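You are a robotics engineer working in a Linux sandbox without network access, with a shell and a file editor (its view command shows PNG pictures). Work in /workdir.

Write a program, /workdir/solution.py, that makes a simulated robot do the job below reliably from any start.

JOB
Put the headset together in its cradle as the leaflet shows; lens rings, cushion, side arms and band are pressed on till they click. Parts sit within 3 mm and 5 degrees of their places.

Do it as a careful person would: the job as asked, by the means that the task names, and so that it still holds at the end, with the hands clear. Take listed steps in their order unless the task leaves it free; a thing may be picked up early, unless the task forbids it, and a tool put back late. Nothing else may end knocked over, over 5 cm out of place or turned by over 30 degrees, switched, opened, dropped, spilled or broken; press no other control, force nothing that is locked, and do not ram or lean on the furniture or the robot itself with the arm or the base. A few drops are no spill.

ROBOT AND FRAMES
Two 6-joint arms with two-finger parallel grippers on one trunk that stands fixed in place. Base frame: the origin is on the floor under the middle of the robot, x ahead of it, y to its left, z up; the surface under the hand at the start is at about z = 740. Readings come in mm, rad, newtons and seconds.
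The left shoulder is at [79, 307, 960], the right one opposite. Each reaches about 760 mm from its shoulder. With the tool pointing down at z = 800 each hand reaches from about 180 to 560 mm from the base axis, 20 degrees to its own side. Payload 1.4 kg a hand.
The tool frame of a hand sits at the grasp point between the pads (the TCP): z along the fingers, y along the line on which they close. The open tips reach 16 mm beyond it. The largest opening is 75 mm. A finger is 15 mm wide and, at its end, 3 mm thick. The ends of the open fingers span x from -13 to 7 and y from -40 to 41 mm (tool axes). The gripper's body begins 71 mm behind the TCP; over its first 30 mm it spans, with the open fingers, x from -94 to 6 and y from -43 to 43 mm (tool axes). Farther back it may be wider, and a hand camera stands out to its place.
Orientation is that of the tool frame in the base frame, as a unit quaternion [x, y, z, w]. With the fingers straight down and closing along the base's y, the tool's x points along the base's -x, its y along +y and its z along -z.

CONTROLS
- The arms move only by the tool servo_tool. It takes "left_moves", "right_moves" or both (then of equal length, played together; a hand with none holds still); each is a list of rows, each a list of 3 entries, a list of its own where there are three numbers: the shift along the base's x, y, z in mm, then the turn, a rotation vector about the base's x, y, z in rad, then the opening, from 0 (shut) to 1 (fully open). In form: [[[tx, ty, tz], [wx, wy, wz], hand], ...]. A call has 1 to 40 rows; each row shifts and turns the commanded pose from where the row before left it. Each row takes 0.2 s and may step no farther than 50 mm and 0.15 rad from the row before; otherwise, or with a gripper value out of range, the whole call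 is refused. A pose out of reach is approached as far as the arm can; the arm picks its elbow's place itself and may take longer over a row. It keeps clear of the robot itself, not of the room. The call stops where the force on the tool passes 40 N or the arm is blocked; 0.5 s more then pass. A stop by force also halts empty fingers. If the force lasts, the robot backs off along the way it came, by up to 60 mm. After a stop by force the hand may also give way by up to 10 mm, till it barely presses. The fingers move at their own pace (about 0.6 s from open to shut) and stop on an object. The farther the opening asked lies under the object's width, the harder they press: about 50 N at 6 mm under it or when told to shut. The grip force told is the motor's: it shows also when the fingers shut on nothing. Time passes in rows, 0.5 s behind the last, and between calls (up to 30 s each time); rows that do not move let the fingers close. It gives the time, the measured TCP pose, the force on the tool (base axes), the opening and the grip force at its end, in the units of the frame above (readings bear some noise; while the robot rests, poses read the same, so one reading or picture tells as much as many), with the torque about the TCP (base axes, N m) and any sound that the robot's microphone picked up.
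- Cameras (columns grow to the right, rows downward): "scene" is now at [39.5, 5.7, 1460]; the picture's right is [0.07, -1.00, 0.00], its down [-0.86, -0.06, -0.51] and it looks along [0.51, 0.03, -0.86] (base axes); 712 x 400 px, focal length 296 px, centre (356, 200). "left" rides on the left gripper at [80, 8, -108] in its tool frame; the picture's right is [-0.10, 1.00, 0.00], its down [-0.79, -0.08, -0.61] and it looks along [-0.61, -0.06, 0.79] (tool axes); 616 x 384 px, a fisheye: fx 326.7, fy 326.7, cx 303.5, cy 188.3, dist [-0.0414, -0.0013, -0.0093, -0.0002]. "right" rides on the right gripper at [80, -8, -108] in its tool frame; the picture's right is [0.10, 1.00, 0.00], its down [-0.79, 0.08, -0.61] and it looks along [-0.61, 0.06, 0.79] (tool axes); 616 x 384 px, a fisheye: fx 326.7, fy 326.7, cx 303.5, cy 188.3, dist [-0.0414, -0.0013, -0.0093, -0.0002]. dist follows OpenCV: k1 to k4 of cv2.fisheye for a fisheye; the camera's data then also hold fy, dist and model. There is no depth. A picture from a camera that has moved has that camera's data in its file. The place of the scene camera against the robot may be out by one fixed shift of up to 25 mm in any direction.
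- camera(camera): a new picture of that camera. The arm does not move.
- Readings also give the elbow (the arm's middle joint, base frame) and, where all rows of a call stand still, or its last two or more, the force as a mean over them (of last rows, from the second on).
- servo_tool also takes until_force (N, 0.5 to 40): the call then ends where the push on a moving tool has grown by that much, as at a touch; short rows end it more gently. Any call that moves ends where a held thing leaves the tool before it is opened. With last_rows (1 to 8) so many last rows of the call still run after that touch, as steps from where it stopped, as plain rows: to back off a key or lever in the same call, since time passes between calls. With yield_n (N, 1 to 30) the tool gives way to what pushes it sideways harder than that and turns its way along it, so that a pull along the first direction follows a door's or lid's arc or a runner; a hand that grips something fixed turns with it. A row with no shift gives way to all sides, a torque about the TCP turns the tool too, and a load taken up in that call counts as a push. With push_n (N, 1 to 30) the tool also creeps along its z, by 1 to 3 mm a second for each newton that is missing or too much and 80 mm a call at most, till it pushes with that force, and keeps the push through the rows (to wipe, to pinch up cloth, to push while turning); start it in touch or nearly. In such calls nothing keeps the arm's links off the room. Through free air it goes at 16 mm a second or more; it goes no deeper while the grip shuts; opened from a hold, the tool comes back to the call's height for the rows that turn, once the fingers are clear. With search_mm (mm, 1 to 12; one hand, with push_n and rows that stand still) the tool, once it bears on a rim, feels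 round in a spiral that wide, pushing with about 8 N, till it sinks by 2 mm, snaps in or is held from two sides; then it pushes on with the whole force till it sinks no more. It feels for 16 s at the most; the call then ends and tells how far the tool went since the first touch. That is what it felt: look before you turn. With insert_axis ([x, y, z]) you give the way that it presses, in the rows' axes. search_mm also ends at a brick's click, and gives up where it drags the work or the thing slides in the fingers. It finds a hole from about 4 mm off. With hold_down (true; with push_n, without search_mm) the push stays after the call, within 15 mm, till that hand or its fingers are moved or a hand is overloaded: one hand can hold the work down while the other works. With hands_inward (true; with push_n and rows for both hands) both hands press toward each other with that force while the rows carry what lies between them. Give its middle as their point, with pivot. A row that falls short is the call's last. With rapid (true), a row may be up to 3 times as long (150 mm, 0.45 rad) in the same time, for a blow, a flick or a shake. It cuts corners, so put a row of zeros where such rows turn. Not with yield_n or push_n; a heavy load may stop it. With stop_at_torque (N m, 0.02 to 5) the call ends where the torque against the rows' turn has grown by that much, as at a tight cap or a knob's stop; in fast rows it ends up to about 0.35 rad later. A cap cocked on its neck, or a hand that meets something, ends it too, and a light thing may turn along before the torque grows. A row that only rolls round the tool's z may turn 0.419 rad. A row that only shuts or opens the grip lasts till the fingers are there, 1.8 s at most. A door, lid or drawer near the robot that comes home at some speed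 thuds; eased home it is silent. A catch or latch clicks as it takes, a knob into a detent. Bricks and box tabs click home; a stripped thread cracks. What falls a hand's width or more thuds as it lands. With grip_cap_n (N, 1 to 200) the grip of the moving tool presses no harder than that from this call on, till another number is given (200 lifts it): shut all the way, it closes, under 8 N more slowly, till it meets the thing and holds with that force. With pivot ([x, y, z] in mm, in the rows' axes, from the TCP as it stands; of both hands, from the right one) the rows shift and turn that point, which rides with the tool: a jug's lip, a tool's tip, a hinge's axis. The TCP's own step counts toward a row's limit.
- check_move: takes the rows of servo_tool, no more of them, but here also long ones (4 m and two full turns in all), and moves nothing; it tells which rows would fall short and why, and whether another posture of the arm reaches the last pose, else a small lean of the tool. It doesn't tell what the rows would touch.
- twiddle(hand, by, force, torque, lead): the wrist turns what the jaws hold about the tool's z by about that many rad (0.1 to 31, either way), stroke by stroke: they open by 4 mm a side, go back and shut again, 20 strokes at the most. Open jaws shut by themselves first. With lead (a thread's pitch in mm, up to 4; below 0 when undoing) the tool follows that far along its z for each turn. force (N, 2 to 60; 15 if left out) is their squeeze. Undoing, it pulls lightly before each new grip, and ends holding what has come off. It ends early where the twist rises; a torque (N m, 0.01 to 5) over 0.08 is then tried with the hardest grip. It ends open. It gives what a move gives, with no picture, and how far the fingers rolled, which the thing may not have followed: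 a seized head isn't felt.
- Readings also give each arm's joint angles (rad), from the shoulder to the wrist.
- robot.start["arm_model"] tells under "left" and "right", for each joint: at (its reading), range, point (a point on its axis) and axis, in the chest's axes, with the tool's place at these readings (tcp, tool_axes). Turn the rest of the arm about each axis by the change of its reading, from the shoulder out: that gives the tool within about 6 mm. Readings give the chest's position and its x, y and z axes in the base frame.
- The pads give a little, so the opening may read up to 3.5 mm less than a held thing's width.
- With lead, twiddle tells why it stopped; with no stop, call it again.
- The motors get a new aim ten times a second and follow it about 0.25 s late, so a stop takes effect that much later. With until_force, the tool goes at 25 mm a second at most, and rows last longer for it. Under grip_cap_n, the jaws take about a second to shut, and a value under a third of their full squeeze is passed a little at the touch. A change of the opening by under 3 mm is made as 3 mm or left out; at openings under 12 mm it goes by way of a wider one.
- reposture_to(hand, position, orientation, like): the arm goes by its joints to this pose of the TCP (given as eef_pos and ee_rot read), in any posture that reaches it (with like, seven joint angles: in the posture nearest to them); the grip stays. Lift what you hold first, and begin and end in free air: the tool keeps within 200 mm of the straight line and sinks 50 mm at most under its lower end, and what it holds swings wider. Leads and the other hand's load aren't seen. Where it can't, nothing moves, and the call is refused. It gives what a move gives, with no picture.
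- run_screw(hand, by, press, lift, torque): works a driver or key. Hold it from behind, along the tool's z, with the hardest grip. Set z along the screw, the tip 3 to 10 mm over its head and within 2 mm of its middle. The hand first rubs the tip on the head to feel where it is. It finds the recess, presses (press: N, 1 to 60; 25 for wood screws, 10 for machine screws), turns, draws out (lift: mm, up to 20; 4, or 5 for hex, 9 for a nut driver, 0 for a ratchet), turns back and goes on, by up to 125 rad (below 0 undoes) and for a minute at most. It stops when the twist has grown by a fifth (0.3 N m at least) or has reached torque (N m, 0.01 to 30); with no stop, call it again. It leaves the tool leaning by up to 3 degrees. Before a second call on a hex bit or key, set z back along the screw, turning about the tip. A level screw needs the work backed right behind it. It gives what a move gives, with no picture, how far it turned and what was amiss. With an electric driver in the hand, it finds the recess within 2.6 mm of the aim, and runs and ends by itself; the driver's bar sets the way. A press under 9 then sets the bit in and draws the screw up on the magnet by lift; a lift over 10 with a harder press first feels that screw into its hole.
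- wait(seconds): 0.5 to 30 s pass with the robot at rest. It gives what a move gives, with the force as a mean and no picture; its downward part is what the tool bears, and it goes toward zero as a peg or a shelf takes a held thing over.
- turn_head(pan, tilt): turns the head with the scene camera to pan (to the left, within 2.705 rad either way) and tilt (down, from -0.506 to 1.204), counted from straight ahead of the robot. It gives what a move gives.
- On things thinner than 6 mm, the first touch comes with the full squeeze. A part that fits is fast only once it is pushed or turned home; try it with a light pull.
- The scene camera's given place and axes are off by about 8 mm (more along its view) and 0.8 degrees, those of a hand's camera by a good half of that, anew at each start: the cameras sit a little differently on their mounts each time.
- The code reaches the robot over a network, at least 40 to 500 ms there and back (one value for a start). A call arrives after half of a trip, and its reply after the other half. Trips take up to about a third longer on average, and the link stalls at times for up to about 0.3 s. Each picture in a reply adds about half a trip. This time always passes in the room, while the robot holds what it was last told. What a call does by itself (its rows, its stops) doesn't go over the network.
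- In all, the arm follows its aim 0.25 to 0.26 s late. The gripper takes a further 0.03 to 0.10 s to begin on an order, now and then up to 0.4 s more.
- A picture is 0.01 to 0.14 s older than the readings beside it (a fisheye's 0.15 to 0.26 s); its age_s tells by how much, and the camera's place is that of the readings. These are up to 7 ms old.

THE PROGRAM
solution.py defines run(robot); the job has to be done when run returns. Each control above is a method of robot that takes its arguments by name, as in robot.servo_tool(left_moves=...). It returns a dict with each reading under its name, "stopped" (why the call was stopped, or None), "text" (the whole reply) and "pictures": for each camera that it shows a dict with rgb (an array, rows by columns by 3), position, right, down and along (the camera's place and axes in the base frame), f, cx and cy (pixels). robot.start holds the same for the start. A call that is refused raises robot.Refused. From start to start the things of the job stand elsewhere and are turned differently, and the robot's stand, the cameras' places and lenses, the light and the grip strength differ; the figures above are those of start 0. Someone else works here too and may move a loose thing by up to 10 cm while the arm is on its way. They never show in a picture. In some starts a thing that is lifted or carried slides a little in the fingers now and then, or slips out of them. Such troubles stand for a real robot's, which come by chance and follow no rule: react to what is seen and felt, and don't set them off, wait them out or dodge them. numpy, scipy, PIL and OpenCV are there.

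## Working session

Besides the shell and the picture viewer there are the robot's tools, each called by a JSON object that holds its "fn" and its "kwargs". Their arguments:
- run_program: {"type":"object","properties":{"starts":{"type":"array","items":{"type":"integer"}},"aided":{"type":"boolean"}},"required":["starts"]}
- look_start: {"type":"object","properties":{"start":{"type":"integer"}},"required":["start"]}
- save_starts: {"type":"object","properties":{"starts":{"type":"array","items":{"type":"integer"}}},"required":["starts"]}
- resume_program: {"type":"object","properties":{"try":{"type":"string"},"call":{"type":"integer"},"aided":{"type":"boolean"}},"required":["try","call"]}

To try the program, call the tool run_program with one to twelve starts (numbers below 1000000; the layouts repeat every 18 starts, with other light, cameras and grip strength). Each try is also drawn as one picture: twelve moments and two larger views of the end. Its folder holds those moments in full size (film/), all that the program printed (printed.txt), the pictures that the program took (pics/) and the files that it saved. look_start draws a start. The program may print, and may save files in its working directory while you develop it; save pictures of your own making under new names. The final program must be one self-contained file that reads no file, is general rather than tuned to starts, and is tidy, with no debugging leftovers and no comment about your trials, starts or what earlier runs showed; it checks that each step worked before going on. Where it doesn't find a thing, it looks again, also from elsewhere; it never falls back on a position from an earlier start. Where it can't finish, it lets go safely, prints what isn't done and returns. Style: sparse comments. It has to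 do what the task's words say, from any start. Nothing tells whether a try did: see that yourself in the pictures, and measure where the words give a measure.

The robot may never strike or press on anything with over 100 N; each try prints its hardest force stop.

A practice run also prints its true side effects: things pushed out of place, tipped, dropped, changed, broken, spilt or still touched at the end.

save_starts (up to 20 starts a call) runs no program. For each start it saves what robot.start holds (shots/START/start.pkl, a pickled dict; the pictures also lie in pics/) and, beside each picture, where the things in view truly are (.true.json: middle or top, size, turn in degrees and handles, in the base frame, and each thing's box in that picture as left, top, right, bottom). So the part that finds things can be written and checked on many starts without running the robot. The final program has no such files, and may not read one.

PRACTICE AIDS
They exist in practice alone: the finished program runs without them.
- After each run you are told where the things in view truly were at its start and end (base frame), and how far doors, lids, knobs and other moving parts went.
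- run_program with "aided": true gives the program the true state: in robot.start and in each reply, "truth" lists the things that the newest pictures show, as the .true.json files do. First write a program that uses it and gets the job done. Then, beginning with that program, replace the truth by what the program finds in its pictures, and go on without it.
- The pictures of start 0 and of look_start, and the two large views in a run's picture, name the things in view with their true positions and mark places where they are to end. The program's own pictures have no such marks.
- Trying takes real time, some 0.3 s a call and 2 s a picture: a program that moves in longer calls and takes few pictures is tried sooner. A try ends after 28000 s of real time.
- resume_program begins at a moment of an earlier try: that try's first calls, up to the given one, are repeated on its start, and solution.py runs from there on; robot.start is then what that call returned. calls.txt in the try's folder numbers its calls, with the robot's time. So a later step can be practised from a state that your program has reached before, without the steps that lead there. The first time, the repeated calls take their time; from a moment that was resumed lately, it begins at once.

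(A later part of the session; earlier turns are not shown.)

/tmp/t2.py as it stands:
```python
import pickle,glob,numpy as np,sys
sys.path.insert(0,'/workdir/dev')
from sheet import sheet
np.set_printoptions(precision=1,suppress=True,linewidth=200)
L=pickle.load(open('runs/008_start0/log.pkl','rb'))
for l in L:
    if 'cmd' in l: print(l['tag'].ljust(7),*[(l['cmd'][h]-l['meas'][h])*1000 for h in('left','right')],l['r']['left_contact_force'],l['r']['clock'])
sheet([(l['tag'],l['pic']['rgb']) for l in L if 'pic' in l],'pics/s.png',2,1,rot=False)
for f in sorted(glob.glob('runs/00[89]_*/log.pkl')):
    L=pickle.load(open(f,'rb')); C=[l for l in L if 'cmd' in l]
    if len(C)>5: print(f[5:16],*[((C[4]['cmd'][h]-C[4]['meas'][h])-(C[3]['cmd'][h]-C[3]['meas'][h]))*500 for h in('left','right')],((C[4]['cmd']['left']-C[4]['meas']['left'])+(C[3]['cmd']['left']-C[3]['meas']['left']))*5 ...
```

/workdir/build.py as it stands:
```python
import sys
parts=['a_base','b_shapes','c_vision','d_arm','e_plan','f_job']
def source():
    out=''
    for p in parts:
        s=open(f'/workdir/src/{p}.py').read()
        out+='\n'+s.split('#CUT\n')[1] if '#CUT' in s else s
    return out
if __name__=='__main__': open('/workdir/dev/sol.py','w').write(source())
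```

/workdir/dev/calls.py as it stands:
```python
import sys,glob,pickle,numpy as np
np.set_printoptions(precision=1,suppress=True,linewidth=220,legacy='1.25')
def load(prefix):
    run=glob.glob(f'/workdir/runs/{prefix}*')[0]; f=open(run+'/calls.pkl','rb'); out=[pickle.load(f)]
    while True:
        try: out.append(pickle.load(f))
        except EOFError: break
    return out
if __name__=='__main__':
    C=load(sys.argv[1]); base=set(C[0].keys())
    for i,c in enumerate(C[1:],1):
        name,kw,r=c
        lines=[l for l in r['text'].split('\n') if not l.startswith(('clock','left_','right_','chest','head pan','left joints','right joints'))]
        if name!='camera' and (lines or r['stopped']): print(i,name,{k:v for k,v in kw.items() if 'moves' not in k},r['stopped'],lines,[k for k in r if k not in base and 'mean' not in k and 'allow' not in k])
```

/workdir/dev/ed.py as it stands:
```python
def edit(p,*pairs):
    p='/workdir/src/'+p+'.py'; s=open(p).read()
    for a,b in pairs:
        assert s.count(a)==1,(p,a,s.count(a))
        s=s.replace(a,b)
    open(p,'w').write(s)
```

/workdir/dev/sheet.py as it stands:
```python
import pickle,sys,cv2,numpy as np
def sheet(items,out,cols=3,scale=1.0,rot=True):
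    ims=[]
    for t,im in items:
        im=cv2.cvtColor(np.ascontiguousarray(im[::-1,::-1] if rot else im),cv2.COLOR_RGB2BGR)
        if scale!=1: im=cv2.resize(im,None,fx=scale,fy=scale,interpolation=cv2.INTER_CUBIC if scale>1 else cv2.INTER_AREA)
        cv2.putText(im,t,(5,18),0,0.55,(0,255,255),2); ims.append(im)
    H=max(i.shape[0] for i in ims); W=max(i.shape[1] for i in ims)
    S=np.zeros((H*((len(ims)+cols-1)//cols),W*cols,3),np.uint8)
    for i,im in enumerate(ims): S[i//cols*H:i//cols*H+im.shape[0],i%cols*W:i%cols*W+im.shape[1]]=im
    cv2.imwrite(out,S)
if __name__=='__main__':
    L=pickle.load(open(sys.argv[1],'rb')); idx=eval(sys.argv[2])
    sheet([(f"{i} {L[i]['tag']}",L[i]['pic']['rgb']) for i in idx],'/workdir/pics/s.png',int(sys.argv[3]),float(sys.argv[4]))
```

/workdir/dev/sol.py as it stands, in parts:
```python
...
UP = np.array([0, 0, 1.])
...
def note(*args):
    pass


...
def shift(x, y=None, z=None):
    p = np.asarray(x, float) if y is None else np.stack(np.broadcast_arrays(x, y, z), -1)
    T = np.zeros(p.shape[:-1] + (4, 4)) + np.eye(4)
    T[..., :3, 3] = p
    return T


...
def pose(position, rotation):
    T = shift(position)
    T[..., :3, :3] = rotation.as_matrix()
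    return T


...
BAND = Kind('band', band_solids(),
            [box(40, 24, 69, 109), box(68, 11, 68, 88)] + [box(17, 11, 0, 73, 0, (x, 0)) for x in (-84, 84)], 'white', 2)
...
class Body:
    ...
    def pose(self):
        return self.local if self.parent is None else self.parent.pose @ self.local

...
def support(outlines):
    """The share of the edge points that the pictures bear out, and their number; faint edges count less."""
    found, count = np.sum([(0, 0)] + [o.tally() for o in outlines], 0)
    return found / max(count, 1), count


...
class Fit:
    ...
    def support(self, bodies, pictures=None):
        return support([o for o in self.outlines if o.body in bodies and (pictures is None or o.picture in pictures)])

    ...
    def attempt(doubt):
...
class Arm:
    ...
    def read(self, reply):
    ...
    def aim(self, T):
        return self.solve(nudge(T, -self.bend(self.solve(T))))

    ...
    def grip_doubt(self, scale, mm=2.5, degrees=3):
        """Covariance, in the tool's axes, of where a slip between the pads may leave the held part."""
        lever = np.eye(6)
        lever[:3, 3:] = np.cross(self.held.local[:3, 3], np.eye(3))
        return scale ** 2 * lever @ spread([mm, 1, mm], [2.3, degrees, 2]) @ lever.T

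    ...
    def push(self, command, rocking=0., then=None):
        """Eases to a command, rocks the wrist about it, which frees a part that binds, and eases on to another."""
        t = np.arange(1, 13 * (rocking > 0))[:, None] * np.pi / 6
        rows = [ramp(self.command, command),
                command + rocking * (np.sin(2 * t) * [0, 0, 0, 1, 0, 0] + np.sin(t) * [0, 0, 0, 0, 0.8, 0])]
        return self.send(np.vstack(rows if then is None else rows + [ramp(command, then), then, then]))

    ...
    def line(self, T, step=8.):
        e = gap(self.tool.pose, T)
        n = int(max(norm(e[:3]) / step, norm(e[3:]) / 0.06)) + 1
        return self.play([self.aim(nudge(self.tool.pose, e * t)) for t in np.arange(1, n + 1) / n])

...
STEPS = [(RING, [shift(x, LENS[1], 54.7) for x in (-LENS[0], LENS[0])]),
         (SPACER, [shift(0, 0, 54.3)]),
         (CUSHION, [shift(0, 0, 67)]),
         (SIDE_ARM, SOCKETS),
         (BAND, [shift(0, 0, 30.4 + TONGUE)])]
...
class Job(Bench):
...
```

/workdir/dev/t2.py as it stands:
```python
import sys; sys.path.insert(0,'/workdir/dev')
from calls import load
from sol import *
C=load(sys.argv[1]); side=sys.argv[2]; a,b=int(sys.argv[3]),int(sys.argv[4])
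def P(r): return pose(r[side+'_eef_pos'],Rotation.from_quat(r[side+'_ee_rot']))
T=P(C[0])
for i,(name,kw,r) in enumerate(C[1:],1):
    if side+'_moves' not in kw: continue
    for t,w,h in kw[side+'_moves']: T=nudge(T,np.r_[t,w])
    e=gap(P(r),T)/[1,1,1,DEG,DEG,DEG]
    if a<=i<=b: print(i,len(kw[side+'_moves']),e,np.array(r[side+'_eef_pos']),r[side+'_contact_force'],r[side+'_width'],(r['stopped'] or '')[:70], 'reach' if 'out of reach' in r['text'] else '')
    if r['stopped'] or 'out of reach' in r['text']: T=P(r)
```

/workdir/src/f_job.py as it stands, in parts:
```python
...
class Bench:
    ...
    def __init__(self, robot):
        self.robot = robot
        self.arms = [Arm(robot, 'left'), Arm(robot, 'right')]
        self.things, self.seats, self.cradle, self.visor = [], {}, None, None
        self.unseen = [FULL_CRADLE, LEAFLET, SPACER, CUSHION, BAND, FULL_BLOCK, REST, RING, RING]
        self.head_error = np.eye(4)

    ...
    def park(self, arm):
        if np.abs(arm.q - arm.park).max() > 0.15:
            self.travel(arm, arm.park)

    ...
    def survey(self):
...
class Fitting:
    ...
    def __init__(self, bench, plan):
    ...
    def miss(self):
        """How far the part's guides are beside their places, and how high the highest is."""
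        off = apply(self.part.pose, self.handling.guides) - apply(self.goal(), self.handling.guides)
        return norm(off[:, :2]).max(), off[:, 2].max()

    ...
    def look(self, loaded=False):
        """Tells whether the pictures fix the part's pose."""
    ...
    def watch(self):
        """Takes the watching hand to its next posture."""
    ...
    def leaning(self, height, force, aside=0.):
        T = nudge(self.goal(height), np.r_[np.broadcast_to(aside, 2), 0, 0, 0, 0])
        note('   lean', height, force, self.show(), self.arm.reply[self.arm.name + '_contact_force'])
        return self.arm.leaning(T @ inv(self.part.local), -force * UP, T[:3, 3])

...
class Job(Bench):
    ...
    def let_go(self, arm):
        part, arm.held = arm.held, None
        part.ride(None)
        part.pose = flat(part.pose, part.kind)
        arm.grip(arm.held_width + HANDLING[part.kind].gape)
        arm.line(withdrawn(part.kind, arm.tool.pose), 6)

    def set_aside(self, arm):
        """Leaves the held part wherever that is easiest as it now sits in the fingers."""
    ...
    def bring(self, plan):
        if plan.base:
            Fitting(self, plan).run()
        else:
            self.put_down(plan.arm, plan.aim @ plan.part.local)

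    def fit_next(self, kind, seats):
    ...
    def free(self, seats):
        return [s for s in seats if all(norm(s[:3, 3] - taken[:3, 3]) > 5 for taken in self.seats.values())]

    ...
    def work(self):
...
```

```bash
cd /workdir && cat > /tmp/e1.py <<'E'
import sys; sys.path.insert(0,'/workdir/dev')
from ed import edit
edit('f_job',
('''        """Tells whether the pictures fix the part's pose."""''','''        """How well new pictures fix the part's pose: 0 not at all, 1 fairly, 2 surely."""'''),
('''        sure = fit.support([self.part])[0] > 0.6 and all(share > 0.4 or count < 25 for share, count in shares)
        return sure and blur < (3 if self.part.kind is BAND else 1.6) + loaded
''','''        pooled, sharp = fit.support([self.part])[0], blur < (3 if self.part.kind is BAND else 1.6)
        if pooled > 0.6 and sharp and all(share > 0.4 or count < 25 for share, count in shares):
            return 2
        return int(pooled > 0.5 and blur < 4)
'''),
('''            if not self.look():
                self.watch()''','''            if self.look() < (1 if attempt else 2):
                self.watch()'''),
('''            sure = self.look(loaded=True)
            beside, height = self.miss()
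            if not sure or beside''','''            seen = self.look(loaded=True)
            beside, height = self.miss()
            if not seen or beside'''),
('''            force += 4 * (height > last - 2)
            if force > 12:
''','''            force += 3 * (height > last - 2)
            if force > 8:
'''),
('''                self.arm.push(self.leaning(max(height - 7, 0), force, aside), 0.02)
''','''                low = max(height - 7, 0)
                self.arm.push(self.leaning(low, force, aside), 0.01 + 0.006 * force, self.leaning(low, 2))
'''),
('''        arm.held_doubt = arm.grip_doubt(1)

''','''        arm.held_doubt = arm.grip_doubt(1)
        arm.sag = arm.leaning(arm.tool.pose, handling.weight * UP, part.middle) - arm.aim(arm.tool.pose)

'''),
('''            if self.free(seats):
                break
        for arm in self.arms:
            self.park(arm)
        left = [kind.name for kind, seats in STEPS for _ in self.free(seats)]
        print('Not put on: ' + ', '.join(left) if left else 'The headset is together.')


def run(robot):
    job = Job(robot)
    job.survey()
    job.work()''','''            if self.free(seats):
                break


def run(robot):
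    job = Job(robot)
    if job.attempt(job.survey):
        job.work()
    for arm in job.arms:
        job.attempt(job.clear, arm)
    left = [kind.name for kind, seats in STEPS for _ in job.free(seats)]
    print('Not put on: ' + ', '.join(left) if left else 'The headset is together.')'''),
('''    def empty_hands(self):
        for arm in self.arms:
            try:
                if arm.held and arm.width > 0.45 * arm.held_width:
                    self.set_aside(arm)
            except Trouble as trouble:
                note('TROUBLE', trouble)
                print(trouble)
            if arm.held:
                self.let_go(arm)
''','''    def attempt(self, action, *args):
        try:
            action(*args)
            return True
        except (Trouble, self.robot.Refused) as trouble:
            note('TROUBLE', trouble)
            print(trouble)
            return False

    def empty_hands(self):
        for arm in self.arms:
            for _ in range(2):
                if arm.held and arm.width > 0.45 * arm.held_width:
                    self.attempt(self.set_aside, arm)
            if arm.held:
                self.attempt(self.let_go, arm)

    def clear(self, arm):
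        """Takes a hand away from the work, straight up if there is no other way."""
        if not self.attempt(self.park, arm):
            arm.line(shift(0, 0, 60) @ arm.tool.pose)
            self.park(arm)
'''),
('''                    try:
                        self.fit_next(kind, self.free(seats))
                    except Trouble as trouble:
                        note('TROUBLE', trouble)
                        print(trouble)
                        self.empty_hands()
''','''                    if not self.attempt(self.fit_next, kind, self.free(seats)):
                        self.empty_hands()
'''))
edit('e_plan',
('''    def __init__(self, grasps, skews, gape, engage, hover, guides):''','''    def __init__(self, grasps, skews, gape, engage, hover, guides, weight=0.):'''),
('''        self.skews = np.radians(skews)
''','''        self.skews, self.weight = np.radians(skews), weight
'''),
('''18, 28, 44, [(-94.4, 0, 0), (94.4, 0, 0)])}''','''18, 28, 47, [(-94.4, 0, 0), (94.4, 0, 0)], 1.2)}'''))
edit('d_arm',
('''        for _ in range(6):
            risen =''','''        for pull in (2, 2, 2.5, 3, 3.5, 4):
            risen ='''),
('''@ start, 2 * UP, self''','''@ start, pull * UP, self'''))
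E
python3 /tmp/e1.py && python3 build.py && cat dev/mkres.py dev/tplan.py && cat dev/wrapper.py
```

```text
import sys
run,call=sys.argv[1],int(sys.argv[2])
open('/workdir/solution.py','w').write(f'''import sys; sys.path.insert(0,'/workdir/dev')
import runner; from runner import *
def then(job):
    if any(a.held for a in job.arms):
        try: job.bring(job.x)
        except Trouble as t: note('TROUBLE',t); job.empty_hands()
    job.work()
def run(robot): runner.main(robot,'/workdir/runs/{run}/ck/{call:03d}.pkl',then)
''')
import sys; sys.path.insert(0,'/workdir/dev')
from fake import *
STATE['log']=open('/dev/null','w')
for n in map(int,sys.argv[1:]):
    JOB.clear(); job=Job(Fake(n)); job.things,job.cradle,job.visor=load(f'/workdir/dev/job{n}.pkl'); line=f'{n}'; t=time.time()
    for kind,seats in STEPS:
        while job.free(seats):
            parts=[b for b in job.things if b.kind is kind and b not in job.seats]
            p,seat=job.choose(parts,job.free(seats))
            if not p.arm: line+=f' |{kind.name[:4]} NONE'; break
            line+=f' |{kind.name[:4]} {p.arm.name[0]}{p.cost:.1f}'+(f' skew{p.skew/DEG:.0f}' if p.skew else '')
            p.part.parent,p.part.local=p.base,p.place
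            if p.final: job.seats[p.part]=p.place
            else: line+=f' via {p.base and p.base.kind.name} {p.place[:2,3]}'
            if len(line)>400: break
    print(line,f'{time.time()-t:.0f}s',flush=True)
import sys; sys.path.insert(0,'/workdir/dev')
import runner
def run(robot): runner.main(robot)
```

```bash
cd /workdir && python3 - <<'E'
s=open('dev/mkres.py').read()
s=s.replace("""        try: job.bring(job.x)
        except Trouble as t: note('TROUBLE',t); job.empty_hands()
    job.work()
""","""        if not job.attempt(job.bring,job.x): job.empty_hands()
    job.work()
    for arm in job.arms: job.attempt(job.clear,arm)
""")
open('dev/mkres.py','w').write(s)
E
ls dev/job*.pkl | wc -l; (python3 dev/tplan.py 0 1 2 3 4 5 6 7 8 > /tmp/a.txt &  python3 dev/tplan.py 9 10 11 12 13 14 15 16 17 > /tmp/b.txt; wait); cat /tmp/a.txt /tmp/b.txt
```

```text
18
0 |lens r5.0 |lens r4.2 |spac l4.5 |cush l6.6 via None [420. 360.] |cush l3.4 |side r3.8 |side r2.9 |band r9.0 skew-7 2s
1 |lens r5.6 |lens r4.0 |spac r3.9 |cush l3.3 |side r4.8 |side r2.8 |band r3.1 1s
2 |lens l3.8 |lens r4.4 |spac l4.8 |cush l3.2 |side r2.9 |side l2.7 |band r3.7 2s
3 |lens l4.6 |lens l3.7 |spac l3.8 |cush l2.6 |side l3.3 |side r3.1 |band r9.0 skew14 2s
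4 |lens l3.9 |lens r5.5 |spac l4.2 |cush l2.8 |side l3.2 |side r2.5 |band r3.4 2s
5 |lens l3.9 |lens l6.6 |spac l3.8 |cush l3.0 |side l4.7 |side r3.1 |band r4.0 2s
6 |lens l4.0 |lens r4.2 |spac l3.9 |cush l2.7 |side l3.1 |side r2.7 |band r3.0 2s
7 |lens l4.4 |lens l3.7 |spac l3.8 |cush l2.3 |side l5.3 |side r3.1 |band r3.8 2s
8 |lens l4.8 |lens l4.3 |spac l5.0 |cush l3.5 |side r2.9 |side l2.9 |band r3.9 2s
9 |lens l4.5 |lens r7.2 |spac l3.7 |cush l2.4 |side l4.5 |side r3.6 |band r5.9 8s
10 |lens l5.0 |lens l4.7 |spac l4.0 |cush l8.2 via None [465. 405.] |cush l3.0 |side l4.2 |side r3.9 |band r5.7 2s
11 |lens l3.6 |lens l3.9 |spac l3.6 |cush l2.9 |side l3.3 |side r2.9 |band r7.2 via None [ 465. -315.] |band r4.3 3s
12 |lens l3.9 |lens r5.2 |spac l4.2 |cush l3.1 |side l3.3 |side l2.7 |band r3.8 2s
13 |lens l6.2 |lens l5.9 |spac l8.9 |cush l16.8 via None [465. 405.] |cush l3.9 |side r10.7 via visor [94.1  0. ] |side l3.9 |side r3.7 |band r9.5 skew-7 3s
14 |lens l6.3 |lens l6.0 |spac l5.2 |cush l4.3 |side l4.3 |side r3.2 |band r7.0 1s
15 |lens l3.5 |lens l3.7 |spac l3.7 |cush l2.3 |side l3.3 |side r3.2 |band r6.7 2s
16 |lens l3.9 |lens r5.2 |spac l3.9 |cush l2.8 |side l3.6 |side r2.6 |band r3.8 2s
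17 |lens l3.9 |lens r6.0 |spac l4.6 |cush l2.5 |side l3.1 |side r2.9 |band r4.8 2s
```

{"fn": "run_program", "kwargs": {"starts": [36,37,38,40,41,42,43,44,46,49,50,52]}}

```text
start 36: the program ran to its end; ended at 648 s after 297 calls; force stops 0; side effects: none; picture: runs/023_start36/film.png
truly, at the start (base frame, mm): spacer frame middle [436.0, 202.0, 746.0], turned 10.0 degrees; lens ring middle [386.0, -210.0, 747.0], turned 65.0 degrees; side arm middle [475.0, -214.0, 807.0], turned 24.0 degrees; lens ring middle [607.0, -246.0, 747.0], turned 18.0 degrees; side arm middle [516.0, -196.0, 807.0], turned 24.0 degrees; face cushion middle [434.0, 383.0, 754.0], turned 141.0 degrees; battery band middle [618.0, -498.0, 794.0], turned 72.0 degrees; slotted block middle [496.0, -205.0, 752.0], turned 24.0 degrees; headset visor middle [500.0, -30.0, 783.0], turned -90.0 degrees; band rest middle [608.0, -432.0, 751.0], turned -28.0 degrees
truly, at the end (base frame, mm): spacer frame middle [499.0, -30.0, 800.0], turned -90.0 degrees; lens ring middle [509.0, -63.0, 802.0], turned 41.0 degrees; side arm middle [499.0, -125.0, 832.0], turned 89.0 degrees; lens ring middle [509.0, 1.0, 802.0], turned 64.0 degrees; side arm middle [499.0, 63.0, 832.0], turned 90.0 degrees; face cushion middle [499.0, -31.0, 820.0], turned -90.0 degrees; battery band middle [499.0, -31.0, 919.0], turned 90.0 degrees
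the cushion did not click
The headset is together.

start 37: the program ran to its end; ended at 579 s after 265 calls; force stops 0; side effects: none; picture: runs/023_start37/film.png
truly, at the start (base frame, mm): spacer frame middle [351.0, -53.0, 746.0], turned -92.0 degrees; lens ring middle [621.0, -135.0, 747.0], turned -32.0 degrees; side arm middle [460.0, -229.0, 807.0], turned 12.0 degrees; lens ring middle [355.0, -296.0, 747.0], turned -76.0 degrees; side arm middle [504.0, -219.0, 807.0], turned 12.0 degrees; face cushion middle [455.0, 264.0, 754.0], turned -122.0 degrees; battery band middle [437.0, -428.0, 798.0], turned 29.0 degrees; slotted block middle [482.0, -224.0, 752.0], turned 12.0 degrees; band rest middle [523.0, -415.0, 751.0], turned 8.0 degrees; headset visor middle [500.0, -30.0, 783.0], turned -90.0 degrees
truly, at the end (base frame, mm): spacer frame middle [499.0, -31.0, 800.0], turned -90.0 degrees; lens ring middle [509.0, 1.0, 802.0], turned 15.0 degrees; side arm middle [499.0, 63.0, 832.0], turned 89.0 degrees; lens ring middle [509.0, -63.0, 802.0], turned 137.0 degrees; side arm middle [499.0, -125.0, 832.0], turned 91.0 degrees; face cushion middle [499.0, -31.0, 820.0], turned -90.0 degrees; battery band middle [499.0, -31.0, 919.0], turned 90.0 degrees
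the lens ring is no longer where it was
The headset is together.

start 38: the program ran to its end; ended at 532 s after 243 calls; force stops 0; side effects: none; picture: runs/023_start38/film.png
truly, at the start (base frame, mm): spacer frame middle [568.0, 189.0, 746.0], turned -175.0 degrees; lens ring middle [360.0, 39.0, 747.0], turned 110.0 degrees; side arm middle [358.0, -235.0, 807.0], turned 23.0 degrees; lens ring middle [561.0, -260.0, 747.0], turned -85.0 degrees; side arm middle [400.0, -217.0, 807.0], turned 23.0 degrees; face cushion middle [572.0, 365.0, 754.0], turned -1.0 degrees; battery band middle [511.0, -438.0, 794.0], turned 88.0 degrees; slotted block middle [379.0, -226.0, 752.0], turned 23.0 degrees; band rest middle [540.0, -377.0, 751.0], turned 20.0 degrees; headset visor middle [500.0, 20.0, 783.0], turned -90.0 degrees
truly, at the end (base frame, mm): spacer frame middle [499.0, 19.0, 800.0], turned -90.0 degrees; lens ring middle [509.0, 51.0, 802.0], turned 95.0 degrees; side arm middle [499.0, 113.0, 832.0], turned 90.0 degrees; lens ring middle [509.0, -13.0, 802.0], turned -55.0 degrees; side arm middle [499.0, -75.0, 832.0], turned 90.0 degrees; face cushion middle [499.0, 19.0, 820.0], turned -90.0 degrees; battery band middle [499.0, 19.0, 919.0], turned -90.0 degrees
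The headset is together.

start 40: the program ran to its end; ended at 521 s after 239 calls; force stops 0; side effects: none; picture: runs/023_start40/film.png
truly, at the start (base frame, mm): spacer frame middle [383.0, 305.0, 746.0], turned -161.0 degrees; lens ring middle [384.0, 25.0, 747.0], turned 126.0 degrees; side arm middle [470.0, -130.0, 807.0], turned -40.0 degrees; lens ring middle [643.0, -197.0, 747.0], turned 0.0 degrees; side arm middle [505.0, -158.0, 807.0], turned -40.0 degrees; face cushion middle [517.0, 444.0, 754.0], turned 1.0 degrees; battery band middle [602.0, -368.0, 798.0], turned 173.0 degrees; band rest middle [570.0, -348.0, 751.0], turned 17.0 degrees
truly, at the end (base frame, mm): spacer frame middle [499.0, 69.0, 800.0], turned -90.0 degrees; lens ring middle [510.0, 101.0, 802.0], turned 80.0 degrees; side arm middle [500.0, 163.0, 832.0], turned -92.0 degrees; lens ring middle [509.0, 37.0, 802.0], turned 49.0 degrees; side arm middle [499.0, -25.0, 832.0], turned -90.0 degrees; face cushion middle [500.0, 69.0, 820.0], turned -90.0 degrees; battery band middle [500.0, 69.0, 919.0], turned -90.0 degrees
The headset is together.

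start 41: the program ran to its end; ended at 544 s after 237 calls; force stops 0; side effects: none; picture: runs/023_start41/film.png
truly, at the start (base frame, mm): spacer frame middle [357.0, 230.0, 746.0], turned -83.0 degrees; lens ring middle [403.0, -11.0, 747.0], turned 5.0 degrees; side arm middle [462.0, -159.0, 807.0], turned -1.0 degrees; lens ring middle [518.0, -25.0, 747.0], turned 179.0 degrees; side arm middle [507.0, -159.0, 807.0], turned -1.0 degrees; face cushion middle [396.0, 526.0, 754.0], turned 90.0 degrees; battery band middle [433.0, -320.0, 798.0], turned -148.0 degrees; headset visor middle [500.0, 120.0, 783.0], turned -90.0 degrees; band rest middle [461.0, -265.0, 751.0], turned 10.0 degrees; slotted block middle [485.0, -159.0, 752.0], turned -1.0 degrees
truly, at the end (base frame, mm): spacer frame middle [499.0, 119.0, 800.0], turned -91.0 degrees; lens ring middle [510.0, 151.0, 802.0], turned -44.0 degrees; side arm middle [501.0, 213.0, 832.0], turned 89.0 degrees; lens ring middle [509.0, 87.0, 802.0], turned 162.0 degrees; side arm middle [499.0, 25.0, 832.0], turned 89.0 degrees; face cushion middle [500.0, 119.0, 820.0], turned -91.0 degrees; battery band middle [500.0, 119.0, 919.0], turned -91.0 degrees
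The headset is together.

start 42: the program ran to its end; ended at 942 s after 383 calls; force stops 0; side effects: none; picture: runs/023_start42/film.png
truly, at the start (base frame, mm): spacer frame middle [474.0, 221.0, 746.0], turned -4.0 degrees; lens ring middle [303.0, -174.0, 747.0], turned 89.0 degrees; side arm middle [474.0, -168.0, 807.0], turned 31.0 degrees; lens ring middle [399.0, 57.0, 747.0], turned 131.0 degrees; side arm middle [513.0, -145.0, 807.0], turned 31.0 degrees; face cushion middle [398.0, 389.0, 754.0], turned -111.0 degrees; battery band middle [458.0, -422.0, 798.0], turned -29.0 degrees; band rest middle [392.0, -365.0, 751.0], turned 2.0 degrees; slotted block middle [493.0, -157.0, 752.0], turned 31.0 degrees; headset visor middle [500.0, 20.0, 783.0], turned -90.0 degrees; leaflet middle [693.0, -3.0, 873.0], turned -92.0 degrees
truly, at the end (base frame, mm): spacer frame middle [499.0, 20.0, 800.0], turned -90.0 degrees; lens ring middle [509.0, -13.0, 802.0], turned -179.0 degrees; side arm middle [500.0, 113.0, 832.0], turned 90.0 degrees; lens ring middle [510.0, 51.0, 802.0], turned 70.0 degrees; side arm middle [499.0, -75.0, 832.0], turned 90.0 degrees; face cushion middle [499.0, 19.0, 820.0], turned -90.0 degrees; battery band middle [586.0, -529.0, 764.0], turned -5.0 degrees; band rest middle [392.0, -365.0, 751.0], turned 2.0 degrees
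the band slipped out of the fingers
the band was not found
the band was not found
no way to take the band
no way to take the band
the band was not found
the band was not found
Not put on: band

start 43: the program ran to its end; ended at 597 s after 249 calls; force stops 0; side effects: none; picture: runs/023_start43/film.png
truly, at the start (base frame, mm): spacer frame middle [459.0, 309.0, 746.0], turned 1.0 degrees; lens ring middle [369.0, -2.0, 747.0], turned 7.0 degrees; side arm middle [576.0, -66.0, 807.0], turned 13.0 degrees; lens ring middle [502.0, -26.0, 747.0], turned -97.0 degrees; side arm middle [620.0, -56.0, 807.0], turned 13.0 degrees; face cushion middle [401.0, 487.0, 754.0], turned 8.0 degrees; battery band middle [382.0, -346.0, 798.0], turned -146.0 degrees; headset visor middle [500.0, 120.0, 783.0], turned -90.0 degrees; band rest middle [402.0, -290.0, 751.0], turned 8.0 degrees; slotted block middle [598.0, -61.0, 752.0], turned 13.0 degrees; leaflet middle [703.0, 239.0, 873.0], turned -95.0 degrees
truly, at the end (base frame, mm): spacer frame middle [499.0, 119.0, 800.0], turned -90.0 degrees; lens ring middle [509.0, 151.0, 802.0], turned -8.0 degrees; side arm middle [500.0, 213.0, 832.0], turned -91.0 degrees; lens ring middle [509.0, 87.0, 802.0], turned -97.0 degrees; side arm middle [499.0, 25.0, 832.0], turned 89.0 degrees; face cushion middle [499.0, 119.0, 820.0], turned -90.0 degrees; battery band middle [499.0, 119.0, 919.0], turned -90.0 degrees
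the band slipped out of the fingers
The headset is together.

start 44: the program ran to its end; ended at 849 s after 399 calls; force stops 0; side effects: none; picture: runs/023_start44/film.png
truly, at the start (base frame, mm): spacer frame middle [610.0, 219.0, 746.0], turned -2.0 degrees; lens ring middle [360.0, 84.0, 747.0], turned 128.0 degrees; side arm middle [397.0, -192.0, 807.0], turned -16.0 degrees; lens ring middle [404.0, 5.0, 747.0], turned -84.0 degrees; side arm middle [441.0, -205.0, 807.0], turned -16.0 degrees; face cushion middle [598.0, 448.0, 754.0], turned -5.0 degrees; battery band middle [508.0, -394.0, 798.0], turned -7.0 degrees; slotted block middle [419.0, -198.0, 752.0], turned -16.0 degrees; band rest middle [564.0, -393.0, 751.0], turned -20.0 degrees; headset visor middle [550.0, 20.0, 783.0], turned -90.0 degrees
truly, at the end (base frame, mm): spacer frame middle [549.0, 19.0, 800.0], turned -91.0 degrees; lens ring middle [560.0, 51.0, 802.0], turned 159.0 degrees; side arm middle [548.0, -75.0, 832.0], turned -90.0 degrees; lens ring middle [559.0, -13.0, 802.0], turned -72.0 degrees; side arm middle [551.0, 113.0, 832.0], turned -89.0 degrees; face cushion middle [550.0, 19.0, 820.0], turned -91.0 degrees; battery band middle [550.0, 19.0, 919.0], turned 89.0 degrees
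the cushion did not click
the band would not go on
The headset is together.

start 46: the program ran to its end; ended at 668 s after 264 calls; force stops 0; side effects: none; picture: runs/023_start46/film.png
truly, at the start (base frame, mm): spacer frame middle [380.0, 255.0, 746.0], turned -104.0 degrees; lens ring middle [405.0, -109.0, 747.0], turned 50.0 degrees; side arm middle [481.0, -164.0, 807.0], turned -1.0 degrees; lens ring middle [497.0, -52.0, 747.0], turned 125.0 degrees; side arm middle [526.0, -164.0, 807.0], turned -1.0 degrees; face cushion middle [563.0, 450.0, 754.0], turned 89.0 degrees; battery band middle [459.0, -285.0, 798.0], turned 39.0 degrees; headset visor middle [550.0, 120.0, 783.0], turned -90.0 degrees; slotted block middle [504.0, -164.0, 752.0], turned -1.0 degrees; band rest middle [541.0, -256.0, 751.0], turned 6.0 degrees
truly, at the end (base frame, mm): spacer frame middle [549.0, 119.0, 800.0], turned -91.0 degrees; lens ring middle [560.0, 151.0, 802.0], turned 33.0 degrees; side arm middle [550.0, 213.0, 832.0], turned 88.0 degrees; lens ring middle [559.0, 87.0, 802.0], turned 125.0 degrees; side arm middle [549.0, 25.0, 832.0], turned 89.0 degrees; face cushion middle [549.0, 119.0, 820.0], turned -91.0 degrees; battery band middle [549.0, 119.0, 919.0], turned 89.0 degrees
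The headset is together.

start 49: the program ran to its end; ended at 782 s after 327 calls; force stops 1, the hardest at 45 N; side effects: none; picture: runs/023_start49/film.png
truly, at the start (base frame, mm): spacer frame middle [484.0, 305.0, 746.0], turned 161.0 degrees; lens ring middle [458.0, 143.0, 747.0], turned 152.0 degrees; side arm middle [468.0, -215.0, 807.0], turned -17.0 degrees; lens ring middle [397.0, -18.0, 747.0], turned 178.0 degrees; side arm middle [511.0, -228.0, 807.0], turned -17.0 degrees; face cushion middle [699.0, 381.0, 754.0], turned 141.0 degrees; battery band middle [549.0, -342.0, 798.0], turned 172.0 degrees
truly, at the end (base frame, mm): spacer frame middle [599.0, 70.0, 800.0], turned -91.0 degrees; lens ring middle [610.0, 101.0, 802.0], turned 138.0 degrees; side arm middle [601.0, 163.0, 832.0], turned 88.0 degrees; lens ring middle [609.0, 37.0, 802.0], turned -168.0 degrees; side arm middle [599.0, -25.0, 832.0], turned -91.0 degrees; face cushion middle [600.0, 69.0, 820.0], turned -91.0 degrees; battery band middle [600.0, 69.0, 919.0], turned -91.0 degrees
the cushion slipped out of the fingers
the cushion did not click
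the side arm is no longer where it was
The headset is together.

start 50: the program ran to its end; ended at 760 s after 315 calls; force stops 0; side effects: none; picture: runs/023_start50/film.png
truly, at the start (base frame, mm): spacer frame middle [546.0, 252.0, 746.0], turned -11.0 degrees; lens ring middle [470.0, 95.0, 747.0], turned -167.0 degrees; side arm middle [450.0, -196.0, 807.0], turned -12.0 degrees; lens ring middle [433.0, -47.0, 747.0], turned 174.0 degrees; side arm middle [494.0, -205.0, 807.0], turned -12.0 degrees; face cushion middle [467.0, 446.0, 754.0], turned -117.0 degrees; battery band middle [682.0, -401.0, 798.0], turned 108.0 degrees; slotted block middle [472.0, -200.0, 752.0], turned -12.0 degrees
truly, at the end (base frame, mm): spacer frame middle [599.0, 69.0, 800.0], turned -90.0 degrees; lens ring middle [609.0, 101.0, 802.0], turned 179.0 degrees; side arm middle [599.0, 163.0, 832.0], turned 90.0 degrees; lens ring middle [609.0, 37.0, 802.0], turned 171.0 degrees; side arm middle [599.0, -25.0, 832.0], turned -89.0 degrees; face cushion middle [599.0, 69.0, 820.0], turned -90.0 degrees; battery band middle [599.0, 69.0, 919.0], turned 90.0 degrees
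the cushion did not click
the side arm was not found
the band is no longer where it was
The headset is together.

start 52: the program ran to its end; ended at 669 s after 267 calls; force stops 0; side effects: none; picture: runs/023_start52/film.png
truly, at the start (base frame, mm): spacer frame middle [459.0, 261.0, 746.0], turned -20.0 degrees; lens ring middle [347.0, -26.0, 747.0], turned 130.0 degrees; side arm middle [400.0, -197.0, 807.0], turned -15.0 degrees; lens ring middle [539.0, -96.0, 747.0], turned -40.0 degrees; side arm middle [443.0, -208.0, 807.0], turned -15.0 degrees; face cushion middle [512.0, 427.0, 754.0], turned -27.0 degrees; battery band middle [511.0, -400.0, 798.0], turned -130.0 degrees; band rest middle [480.0, -305.0, 751.0], turned 0.0 degrees; slotted block middle [422.0, -203.0, 752.0], turned -15.0 degrees
truly, at the end (base frame, mm): spacer frame middle [500.0, 69.0, 800.0], turned -91.0 degrees; lens ring middle [511.0, 101.0, 802.0], turned 126.0 degrees; side arm middle [502.0, 163.0, 832.0], turned -90.0 degrees; lens ring middle [509.0, 37.0, 802.0], turned -11.0 degrees; side arm middle [498.0, -25.0, 832.0], turned -90.0 degrees; face cushion middle [500.0, 69.0, 820.0], turned -91.0 degrees; battery band middle [500.0, 69.0, 919.0], turned -91.0 degrees
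row 19 steps farther than a row can; nothing moved
The headset is together.
```

```bash
cd /workdir; python3 dev/sm.py 023; ./nv 023_start42 195 'settle|study|at grasp|checkpoint' | head -70
```

```text
36: |24 leR8 s |54 leR6 s |78 spL3 |111 cuL16~ |129 cuL3 <159 the cushion did not click> END162 END169 END176 END177 s END178 END179 |188 siR23 s |222 siR22 a s |261 baR90k s END297
37: |24 leR9 s |61 leR6 <64 the lens ring is no longer where it was> moved60 |68 leR0 s |96 spR26 |131 cuL3 s |161 siR61 s |198 siR61 s |232 baR26 s END265
38: |24 leL6 s |53 leR7 s |80 spL26 |112 cuL1 s |141 siR22 s |172 siL25 s |210 baR26 s END243
40: |24 leL6 s |50 leR9 s |84 spL25 |117 cuL1 s |145 siL62 s |177 siR24 s |207 baR27 s END239
41: |24 leL6 s |49 leL7 s |75 spL1 |109 cuL0 s |137 siL24 s |171 siR63 s |202 baR27 s END237
42: |24 leL7 s |51 leR7 s |76 spL2 |112 cuL1 s |141 siL25 s |175 siR61 s |204 baR26 thud !d <213 the band slipped out of the fingers> moved324 <253 the band was not found> <292 the band was not found> <297 no way to take the band> <301 no way to take the band> <341 the band was not found> <382 the band was not found> END383
43: |24 leL5 s |49 leR10 s |73 spL1 |104 cuL0 s |132 siL63 s |165 siR63 s |198 baR27 !d <206 the band slipped out of the fingers> |212 baR27 s END249
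44: |24 leL8 s |56 leR9 s |89 spL102 |124 cuL5 <151 the cushion did not click> END154 END165 END172 END173 END174 END175 s END176 END177 |186 siL64 s |224 siR24 s |259 baR27 a a a a a a <355 the band would not go on> |366 baR27 s END399
46: moved107 |24 leL9 s moved28 |55 leL8 s |84 spL2 |115 cuL21~ |135 cuL1 s |166 siL25 s |202 siR63 s |234 baR28 s END264
49: |24 leL10 s |51 leL9 s |80 spL142 |115 cuL72~ |133 cuL5 !d <145 the cushion slipped out of the fingers> moved80 |149 cuL5 <173 the cushion did not click> END176 END185 s END193 END194 |203 siL28 <207 the side arm is no longer where it was> |210 siR24 s |243 siL28 !b s !f |289 baR98k s END327
50: |24 leL10 s |50 leL10 s |76 spL5 |110 cuL5 <139 the cushion did not click> END142 END151 END158 END159 s END160 END161 |170 siL27 s <239 the side arm was not found> |244 siR25 s |274 baR55 <277 the band is no longer where it was> |279 baR95 s END315
52: |24 leL6 s |49 leR8 <59 row 19 steps farther than a row can; nothing moved> |70 leR8 s |98 spL1 |132 cuL1 s |163 siL62 s |200 siR24 s |232 baR27 s END267
[195] lean 0 2 [0.1 -0 6 -0.1 -0.1 0.1] [1.0, 0.5, 1.0]
[195] lean 0 2 [0.1 -0 6 -0.1 -0.1 0.1] [1.0, 0.5, 1.0]
[198] seen [0.1 -0.2 1.5 -0.3 0.1 -0.1] 0.85/89 0.84/29 blur 0.72 [-0 -0 0.2 -0.1 0.2 -0.1]
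[198] lean 0 21 [0.1 -0.2 1.5 -0.3 0.1 -0.1] [-0.3, -0.1, 1.9]
[198] lean 0 0.50 [0.1 -0.2 1.5 -0.3 0.1 -0.1] [-0.3, -0.1, 1.9]
[199] heard snap
[200] opened [-0.4 -0.2 0.3 0 0.1 0.1]
[204] find band 0.89 0.94 291 [458.2 -413.7 744 ]
[204] find band 0.89 0.95 292 [458.2 -413.7 744 ]
[204] find band 0.68 0.23 264 [446.5 -402.6 739.1]
[204] find band 0.68 0.95 293 [458.2 -413.7 744 ]
[204] find band 0.65 0.12 294 [454 -399.5 738.9]
[204] find band 0.65 0.25 264 [451.3 -399.4 735.4]
[204] find band 0.61 0.16 317 [464.9 -485 750.8]
[204] find band 0.61 0.23 292 [454.2 -485.1 755.5]
[204] find band 0.58 0.07 279 [489.5 -501.3 750.3]
[204] find band 0.58 0.09 276 [485.9 -498.4 744.6]
[204] find band 0.57 0.08 334 [609.6 -398.4 752 ]
[204] find band 0.57 0.09 319 [611 -394.8 750.6]
[204] refound band [-2.4 1 0.1]
[204] band right 3.26 26 0 direct
[207] close 0.94 75.99
[211] width 41.40 42.60 [0.5 -0.9 1.1 0 -0.5 0.2]
[213] heard thud
[213] !! right [] stopped in row 10 (right hand): the held thing left the tool; the commanded pose is now the measured one 0
[213] TROUBLE the band slipped out of the fingers
[217] find band 0.55 0.14 210 [620.5 -167 742.6]
[217] find band 0.55 0.12 212 [620.8 -173.3 745.4]
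[217] find band 0.53 0.10 160 [613.3 -145.9 739.6]
[217] find band 0.53 0.15 146 [613.3 -138.4 747.7]
[217] find band 0.52 0.06 180 [513.2 -400.3 740.4]
[217] find band 0.52 0.06 183 [510.9 -401.2 739.2]
[217] find band 0.53 0.05 242 [501.8 -349.6 751.8]
[217] find band 0.53 0.06 236 [500.9 -350.9 755.4]
[217] find band 0.52 0.15 192 [590.3 -373.4 750.6]
[217] find band 0.52 0.11 166 [588.6 -376.8 759.5]
[217] find band 0.51 0.07 194 [582.2 -353.3 749.6]
[217] find band 0.51 0.07 219 [584.3 -357.3 761.2]
[219] find band 0.55 0.27 109 [620.7 -112.6 741.6]
[219] find band 0.55 0.24 123 [617.5 -102.2 738.5]
[219] find band 0.51 0.20 232 [521.7 -413 739.5]
[219] find band 0.51 0.19 218 [520.6 -413.9 740 ]
[219] find band 0.54 0.32 155 [541.1 -556.5 752.9]
[219] find band 0.54 0.24 179 [550.4 -551.3 759.2]
[219] find band 0.54 0.15 175 [513.1 -544.2 751.5]
[219] find band 0.54 0.18 182 [509.9 -544.8 748.8]
[219] find band 0.54 0.19 102 [456.9 -494.6 747.5]
[219] find band 0.54 0.19 110 [459.3 -493.6 755.3]
[222] find band 0.65 0.50 162 [658.7 -185.7 739.2]
[222] find band 0.65 0.56 156 [669.3 -188.6 750.3]
[222] find band 0.61 0.30 99 [564.2 79.5 738.5]
[222] find band 0.61 0.24 83 [559.4 70.3 731.1]
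[222] find band 0.85 0.74 227 [596.2 -574.1 752.4]
[222] find band 0.85 0.86 212 [597.4 -576 751.5]
[222] find band 0.58 0.27 239 [551.9 -558.8 753.6]
[222] find band 0.58 0.30 230 [563.7 -561.1 765.8]
[222] refound band [75.5 -314.7 11.5]
[224] find band 0.53 0.20 264 [585.3 -526.1 742.1]
[224] find band 0.53 0.19 272 [590.6 -523.2 746.7]
[224] find band 0.81 0.35 319 [589.5 -569.9 753.2]
[224] find band 0.81 0.52 313 [589.9 -571.9 755.6]
[224] find band 0.63 0.12 306 [585.3 -565.6 751.7]
[224] find band 0.63 0.37 286 [590.3 -572.3 753 ]
[224] find band 0.58 0.14 314 [577 -576.9 750.9]
[224] find band 0.58 0.23 274 [583.8 -575.4 756.9]
[224] refound band [-7.8 4.9 5 ]
[227] find band 0.54 0.81 21 [567 122.2 739 ]
[227] find band 0.54 0.76 33 [565.6 120.8 742.3]
[227] find band 0.51 0.34 122 [609 -70.1 738.5]
[227] find band 0.51 0.36 141 [613.5 -62.3 742.4]
```

View /workdir/runs/023_start42/film.png

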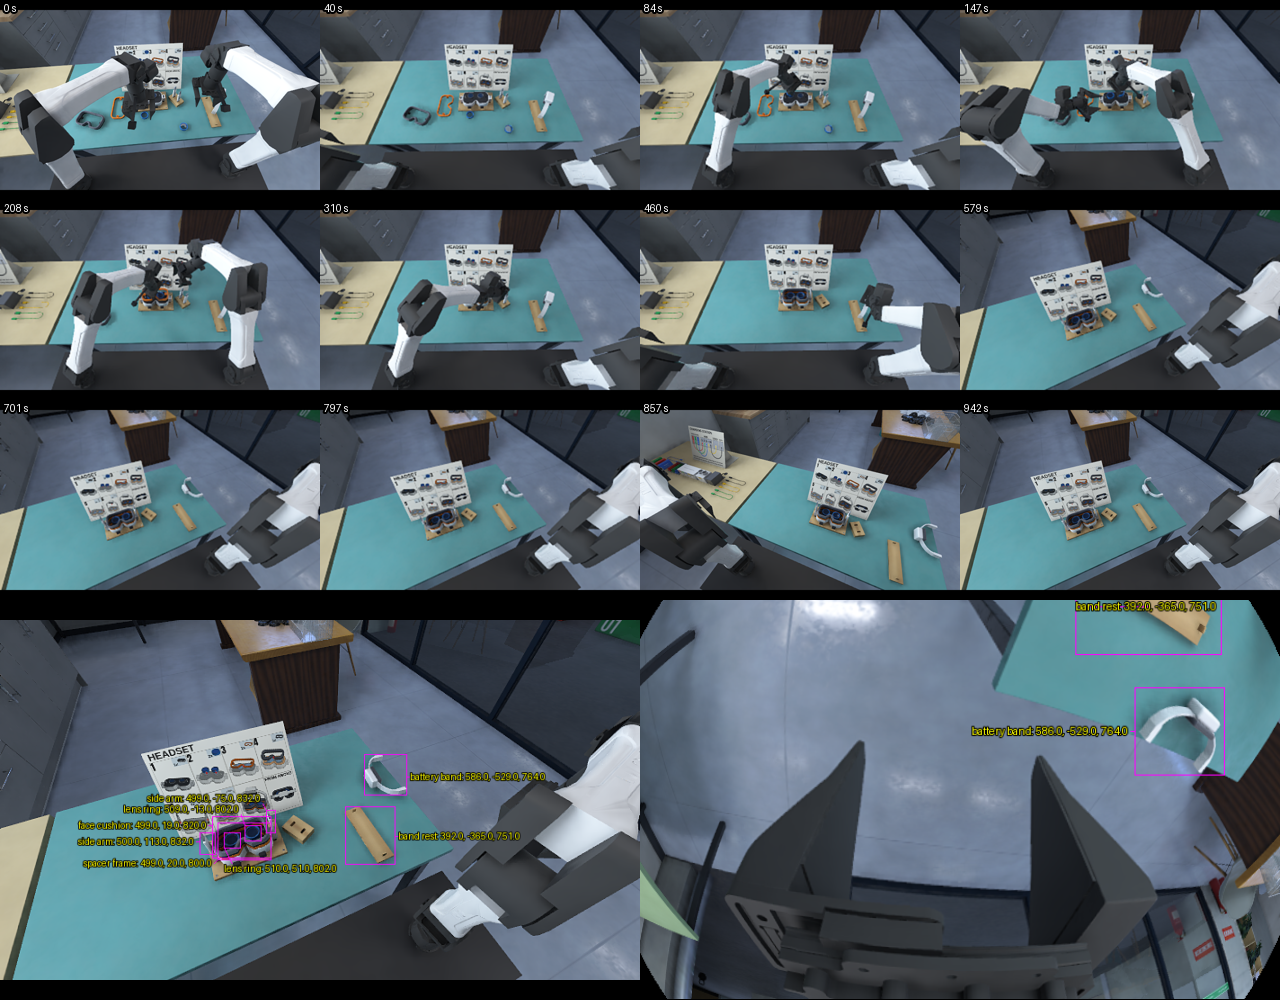

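```bash
cd /workdir && ./nv 023_start43 198 'settle|study|find|checkpoint' | head -12; ./nv 023_start49 130 'settle|study|find|checkpoint' | head -24;  python3 dev/t2.py 023_start42 right 211 214; python3 dev/t2.py 023_start43 right 204 207; python3 dev/t2.py 023_start49 left 140 146; grep -E '^ *21[1-3]' runs/023_start42/calls.txt | cut -c1-200
```

```text
[198] refound band [-3.8 -1.9 0.6]
[198] band right 4.19 27 0 direct
[201] close 0.93 83.36
[204] at grasp [0.2 -0.4 -0.6 0 -0.1 -0.1] [-3.2, 1.3, 0.2]
[205] width 41.50 42.60 [1.5 -1.1 0.1 0 -0.2 -0.1]
[206] !! right [] stopped in row 7 (right hand): the held thing left the tool; the commanded pose is now the measured one 0
[206] TROUBLE the band slipped out of the fingers
[212] refound band [-6.1 0 0.1]
[212] band right 5.69 27 0 direct
[215] close 0.99 86.40
[218] at grasp [0.7 0.5 0.2 -0.1 0 -0 ] [-1.5, 0.4, -0.9]
[219] width 41.50 42.60 [1.1 0.3 0.4 -0.1 0 -0 ]
[133] refound cushion [0.5 1.6 -0.3]
[133] cushion left 3.79 5 0 direct
[136] close 0.90 514.54
[142] at grasp [-1 -1.3 0.4 -0.2 0.2 -0.2] [-0.4, 0.3, 0.1]
[143] width 10.80 9.30 [-0.1 -0.4 0.6 -0.2 -0.1 0 ]
[145] !! left [] stopped in row 5 (left hand): the held thing left the tool; the commanded pose is now the measured one 0
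[145] TROUBLE the cushion slipped out of the fingers
[149] refound cushion [-52.9 60.4 -1.2]
[149] hunt None [[0.71, 93.08]] 14.10 13.66
[149] cushion left 5.29 5 0 direct
[152] close 0.88 530.45
[154] at grasp [-1.4 -0.2 0.2 -0.3 0.2 0.2] [-1.5, -2.2, -0.1]
[155] width 10 9.30 [0.6 -0.5 0.6 -0.2 -0.2 0.1]
[157] lookouts 27 [2 3 0 1] [-1.7 -1.6 -1.4 -1.4]
[158] watching [267.5 -70.6 242.6]
[160] seen [-0.4 2.6 25.5 -0.9 -2.3 1.9] 0.84/409 0.80/480 blur 0.48 [-0.9 1.3 -0.4 -1.7 -2.8 -1.2]
[163] seen [-1.2 0.4 13.8 0.3 -0.1 -0 ] 0.81/411 0.81/484 blur 0.52 [0 -0 -0.1 0 0 -0 ]
[164] before [0.2 -0.6 12.7 0.1 0 0 ]
[168] seen [0.7 -0.2 1 -0.1 -0 -0.3] 0.79/418 0.87/479 blur 0.44 [0.1 -0.1 -0.2 0.1 -0.1 0.1]
[168] lean 0 21 [0.7 -0.2 1 -0.1 -0 -0.3] [-4.8, 1.9, 1.4]
[168] lean 0 0.50 [0.7 -0.2 1 -0.1 -0 -0.3] [-4.8, 1.9, 1.4]
[170] opened [-0.7 0.8 -1.2 0.5 0.2 0.2]
[173] after [-0.2 0.1 -0.4 -0.1 0 -0.1] 0.84 1063
[173] TROUBLE the cushion did not click
211 1 [ 0.9 -1.4  0.8 -0.4 -0.2 -0.3] [ 455.6 -421.9  843. ] [-1.8, 0.9, -0.4] 41.4  
212 7 [ 5.9 -2.8 15.8 -0.9 -2.8 -0. ] [ 456.6 -421.8  875. ] [1.4, -0.3, -4.7] 41.4  
213 24 [-22.1 288.   58.8  10.6  -3.8  72.2] [ 530.9 -263.7  957.9] [0.9, 0.0, 0.0] 0.0 stopped in row 10 (right hand): the held thing left the tool; the comm 
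214 1 [ 0.1 -0.2  0.1  0.1 -0.1 -0.1] [ 530.8 -263.5  957.8] [-0.9, 0.2, -0.2] 59.7  
204 1 [ 3.3 -0.4  1.2 -0.  -0.2 -0.3] [ 381.7 -346.6  836. ] [-3.2, 1.3, 0.2] 60.9  
205 1 [ 2.   0.4  0.8 -0.1 -0.  -0.3] [ 383.  -347.4  836.4] [-1.5, -0.3, -0.1] 41.5  
206 7 [ 1.2 -0.2  7.4 -0.2 -0.8  0.2] [ 387.9 -348.3  872.3] [1.1, 0.2, -3.2] 0.0 stopped in row 7 (right hand): the held thing left the tool; the comma 
207 1 [0.1 0.  0.2 0.  0.  0. ] [ 387.8 -348.3  872.1] [0.0, -0.3, 0.3] 59.3  
140 1 [-1.9 -1.5 -3.2 -0.5  0.4 -0.2] [447.5 428.1 763.4] [-3.5, -1.6, 1.4] 23.7  
141 1 [ 0.9 -0.3  0.9 -0.1 -0.2  0.1] [449.6 429.1 764. ] [-2.6, -1.2, 0.6] 23.7  
142 1 [ 0.  -0.2  0.8 -0.  -0.2 -0.2] [447.4 427.7 763.4] [-0.4, 0.3, 0.1] 23.7  
143 1 [-1.  -0.8  0.3 -0.1  0.1 -0.3] [448.4 428.3 763.9] [0.2, -0.2, -0.3] 10.8  
144 7 [ 4.5  1.9  8.7  0.4 -1.3 -0.1] [447.6 427.7 794.2] [0.5, -0.3, -2.1] 9.4  
145 17 [  90.1 -289.3   14.3   -1.1   -1.7    7.8] [479.8 375.6 840.3] [-1.3, -0.6, -1.0] 0.0 stopped in row 5 (left hand): the held thing left the tool; the comman 
146 1 [ 0.1 -0.4 -0.1  0.2  0.  -0.1] [479.7 376.  840.4] [1.2, -0.3, 0.1] 25.1  
211 466.2 s servo_tool
212 468.2 s servo_tool
213 471.3 s servo_tool
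```

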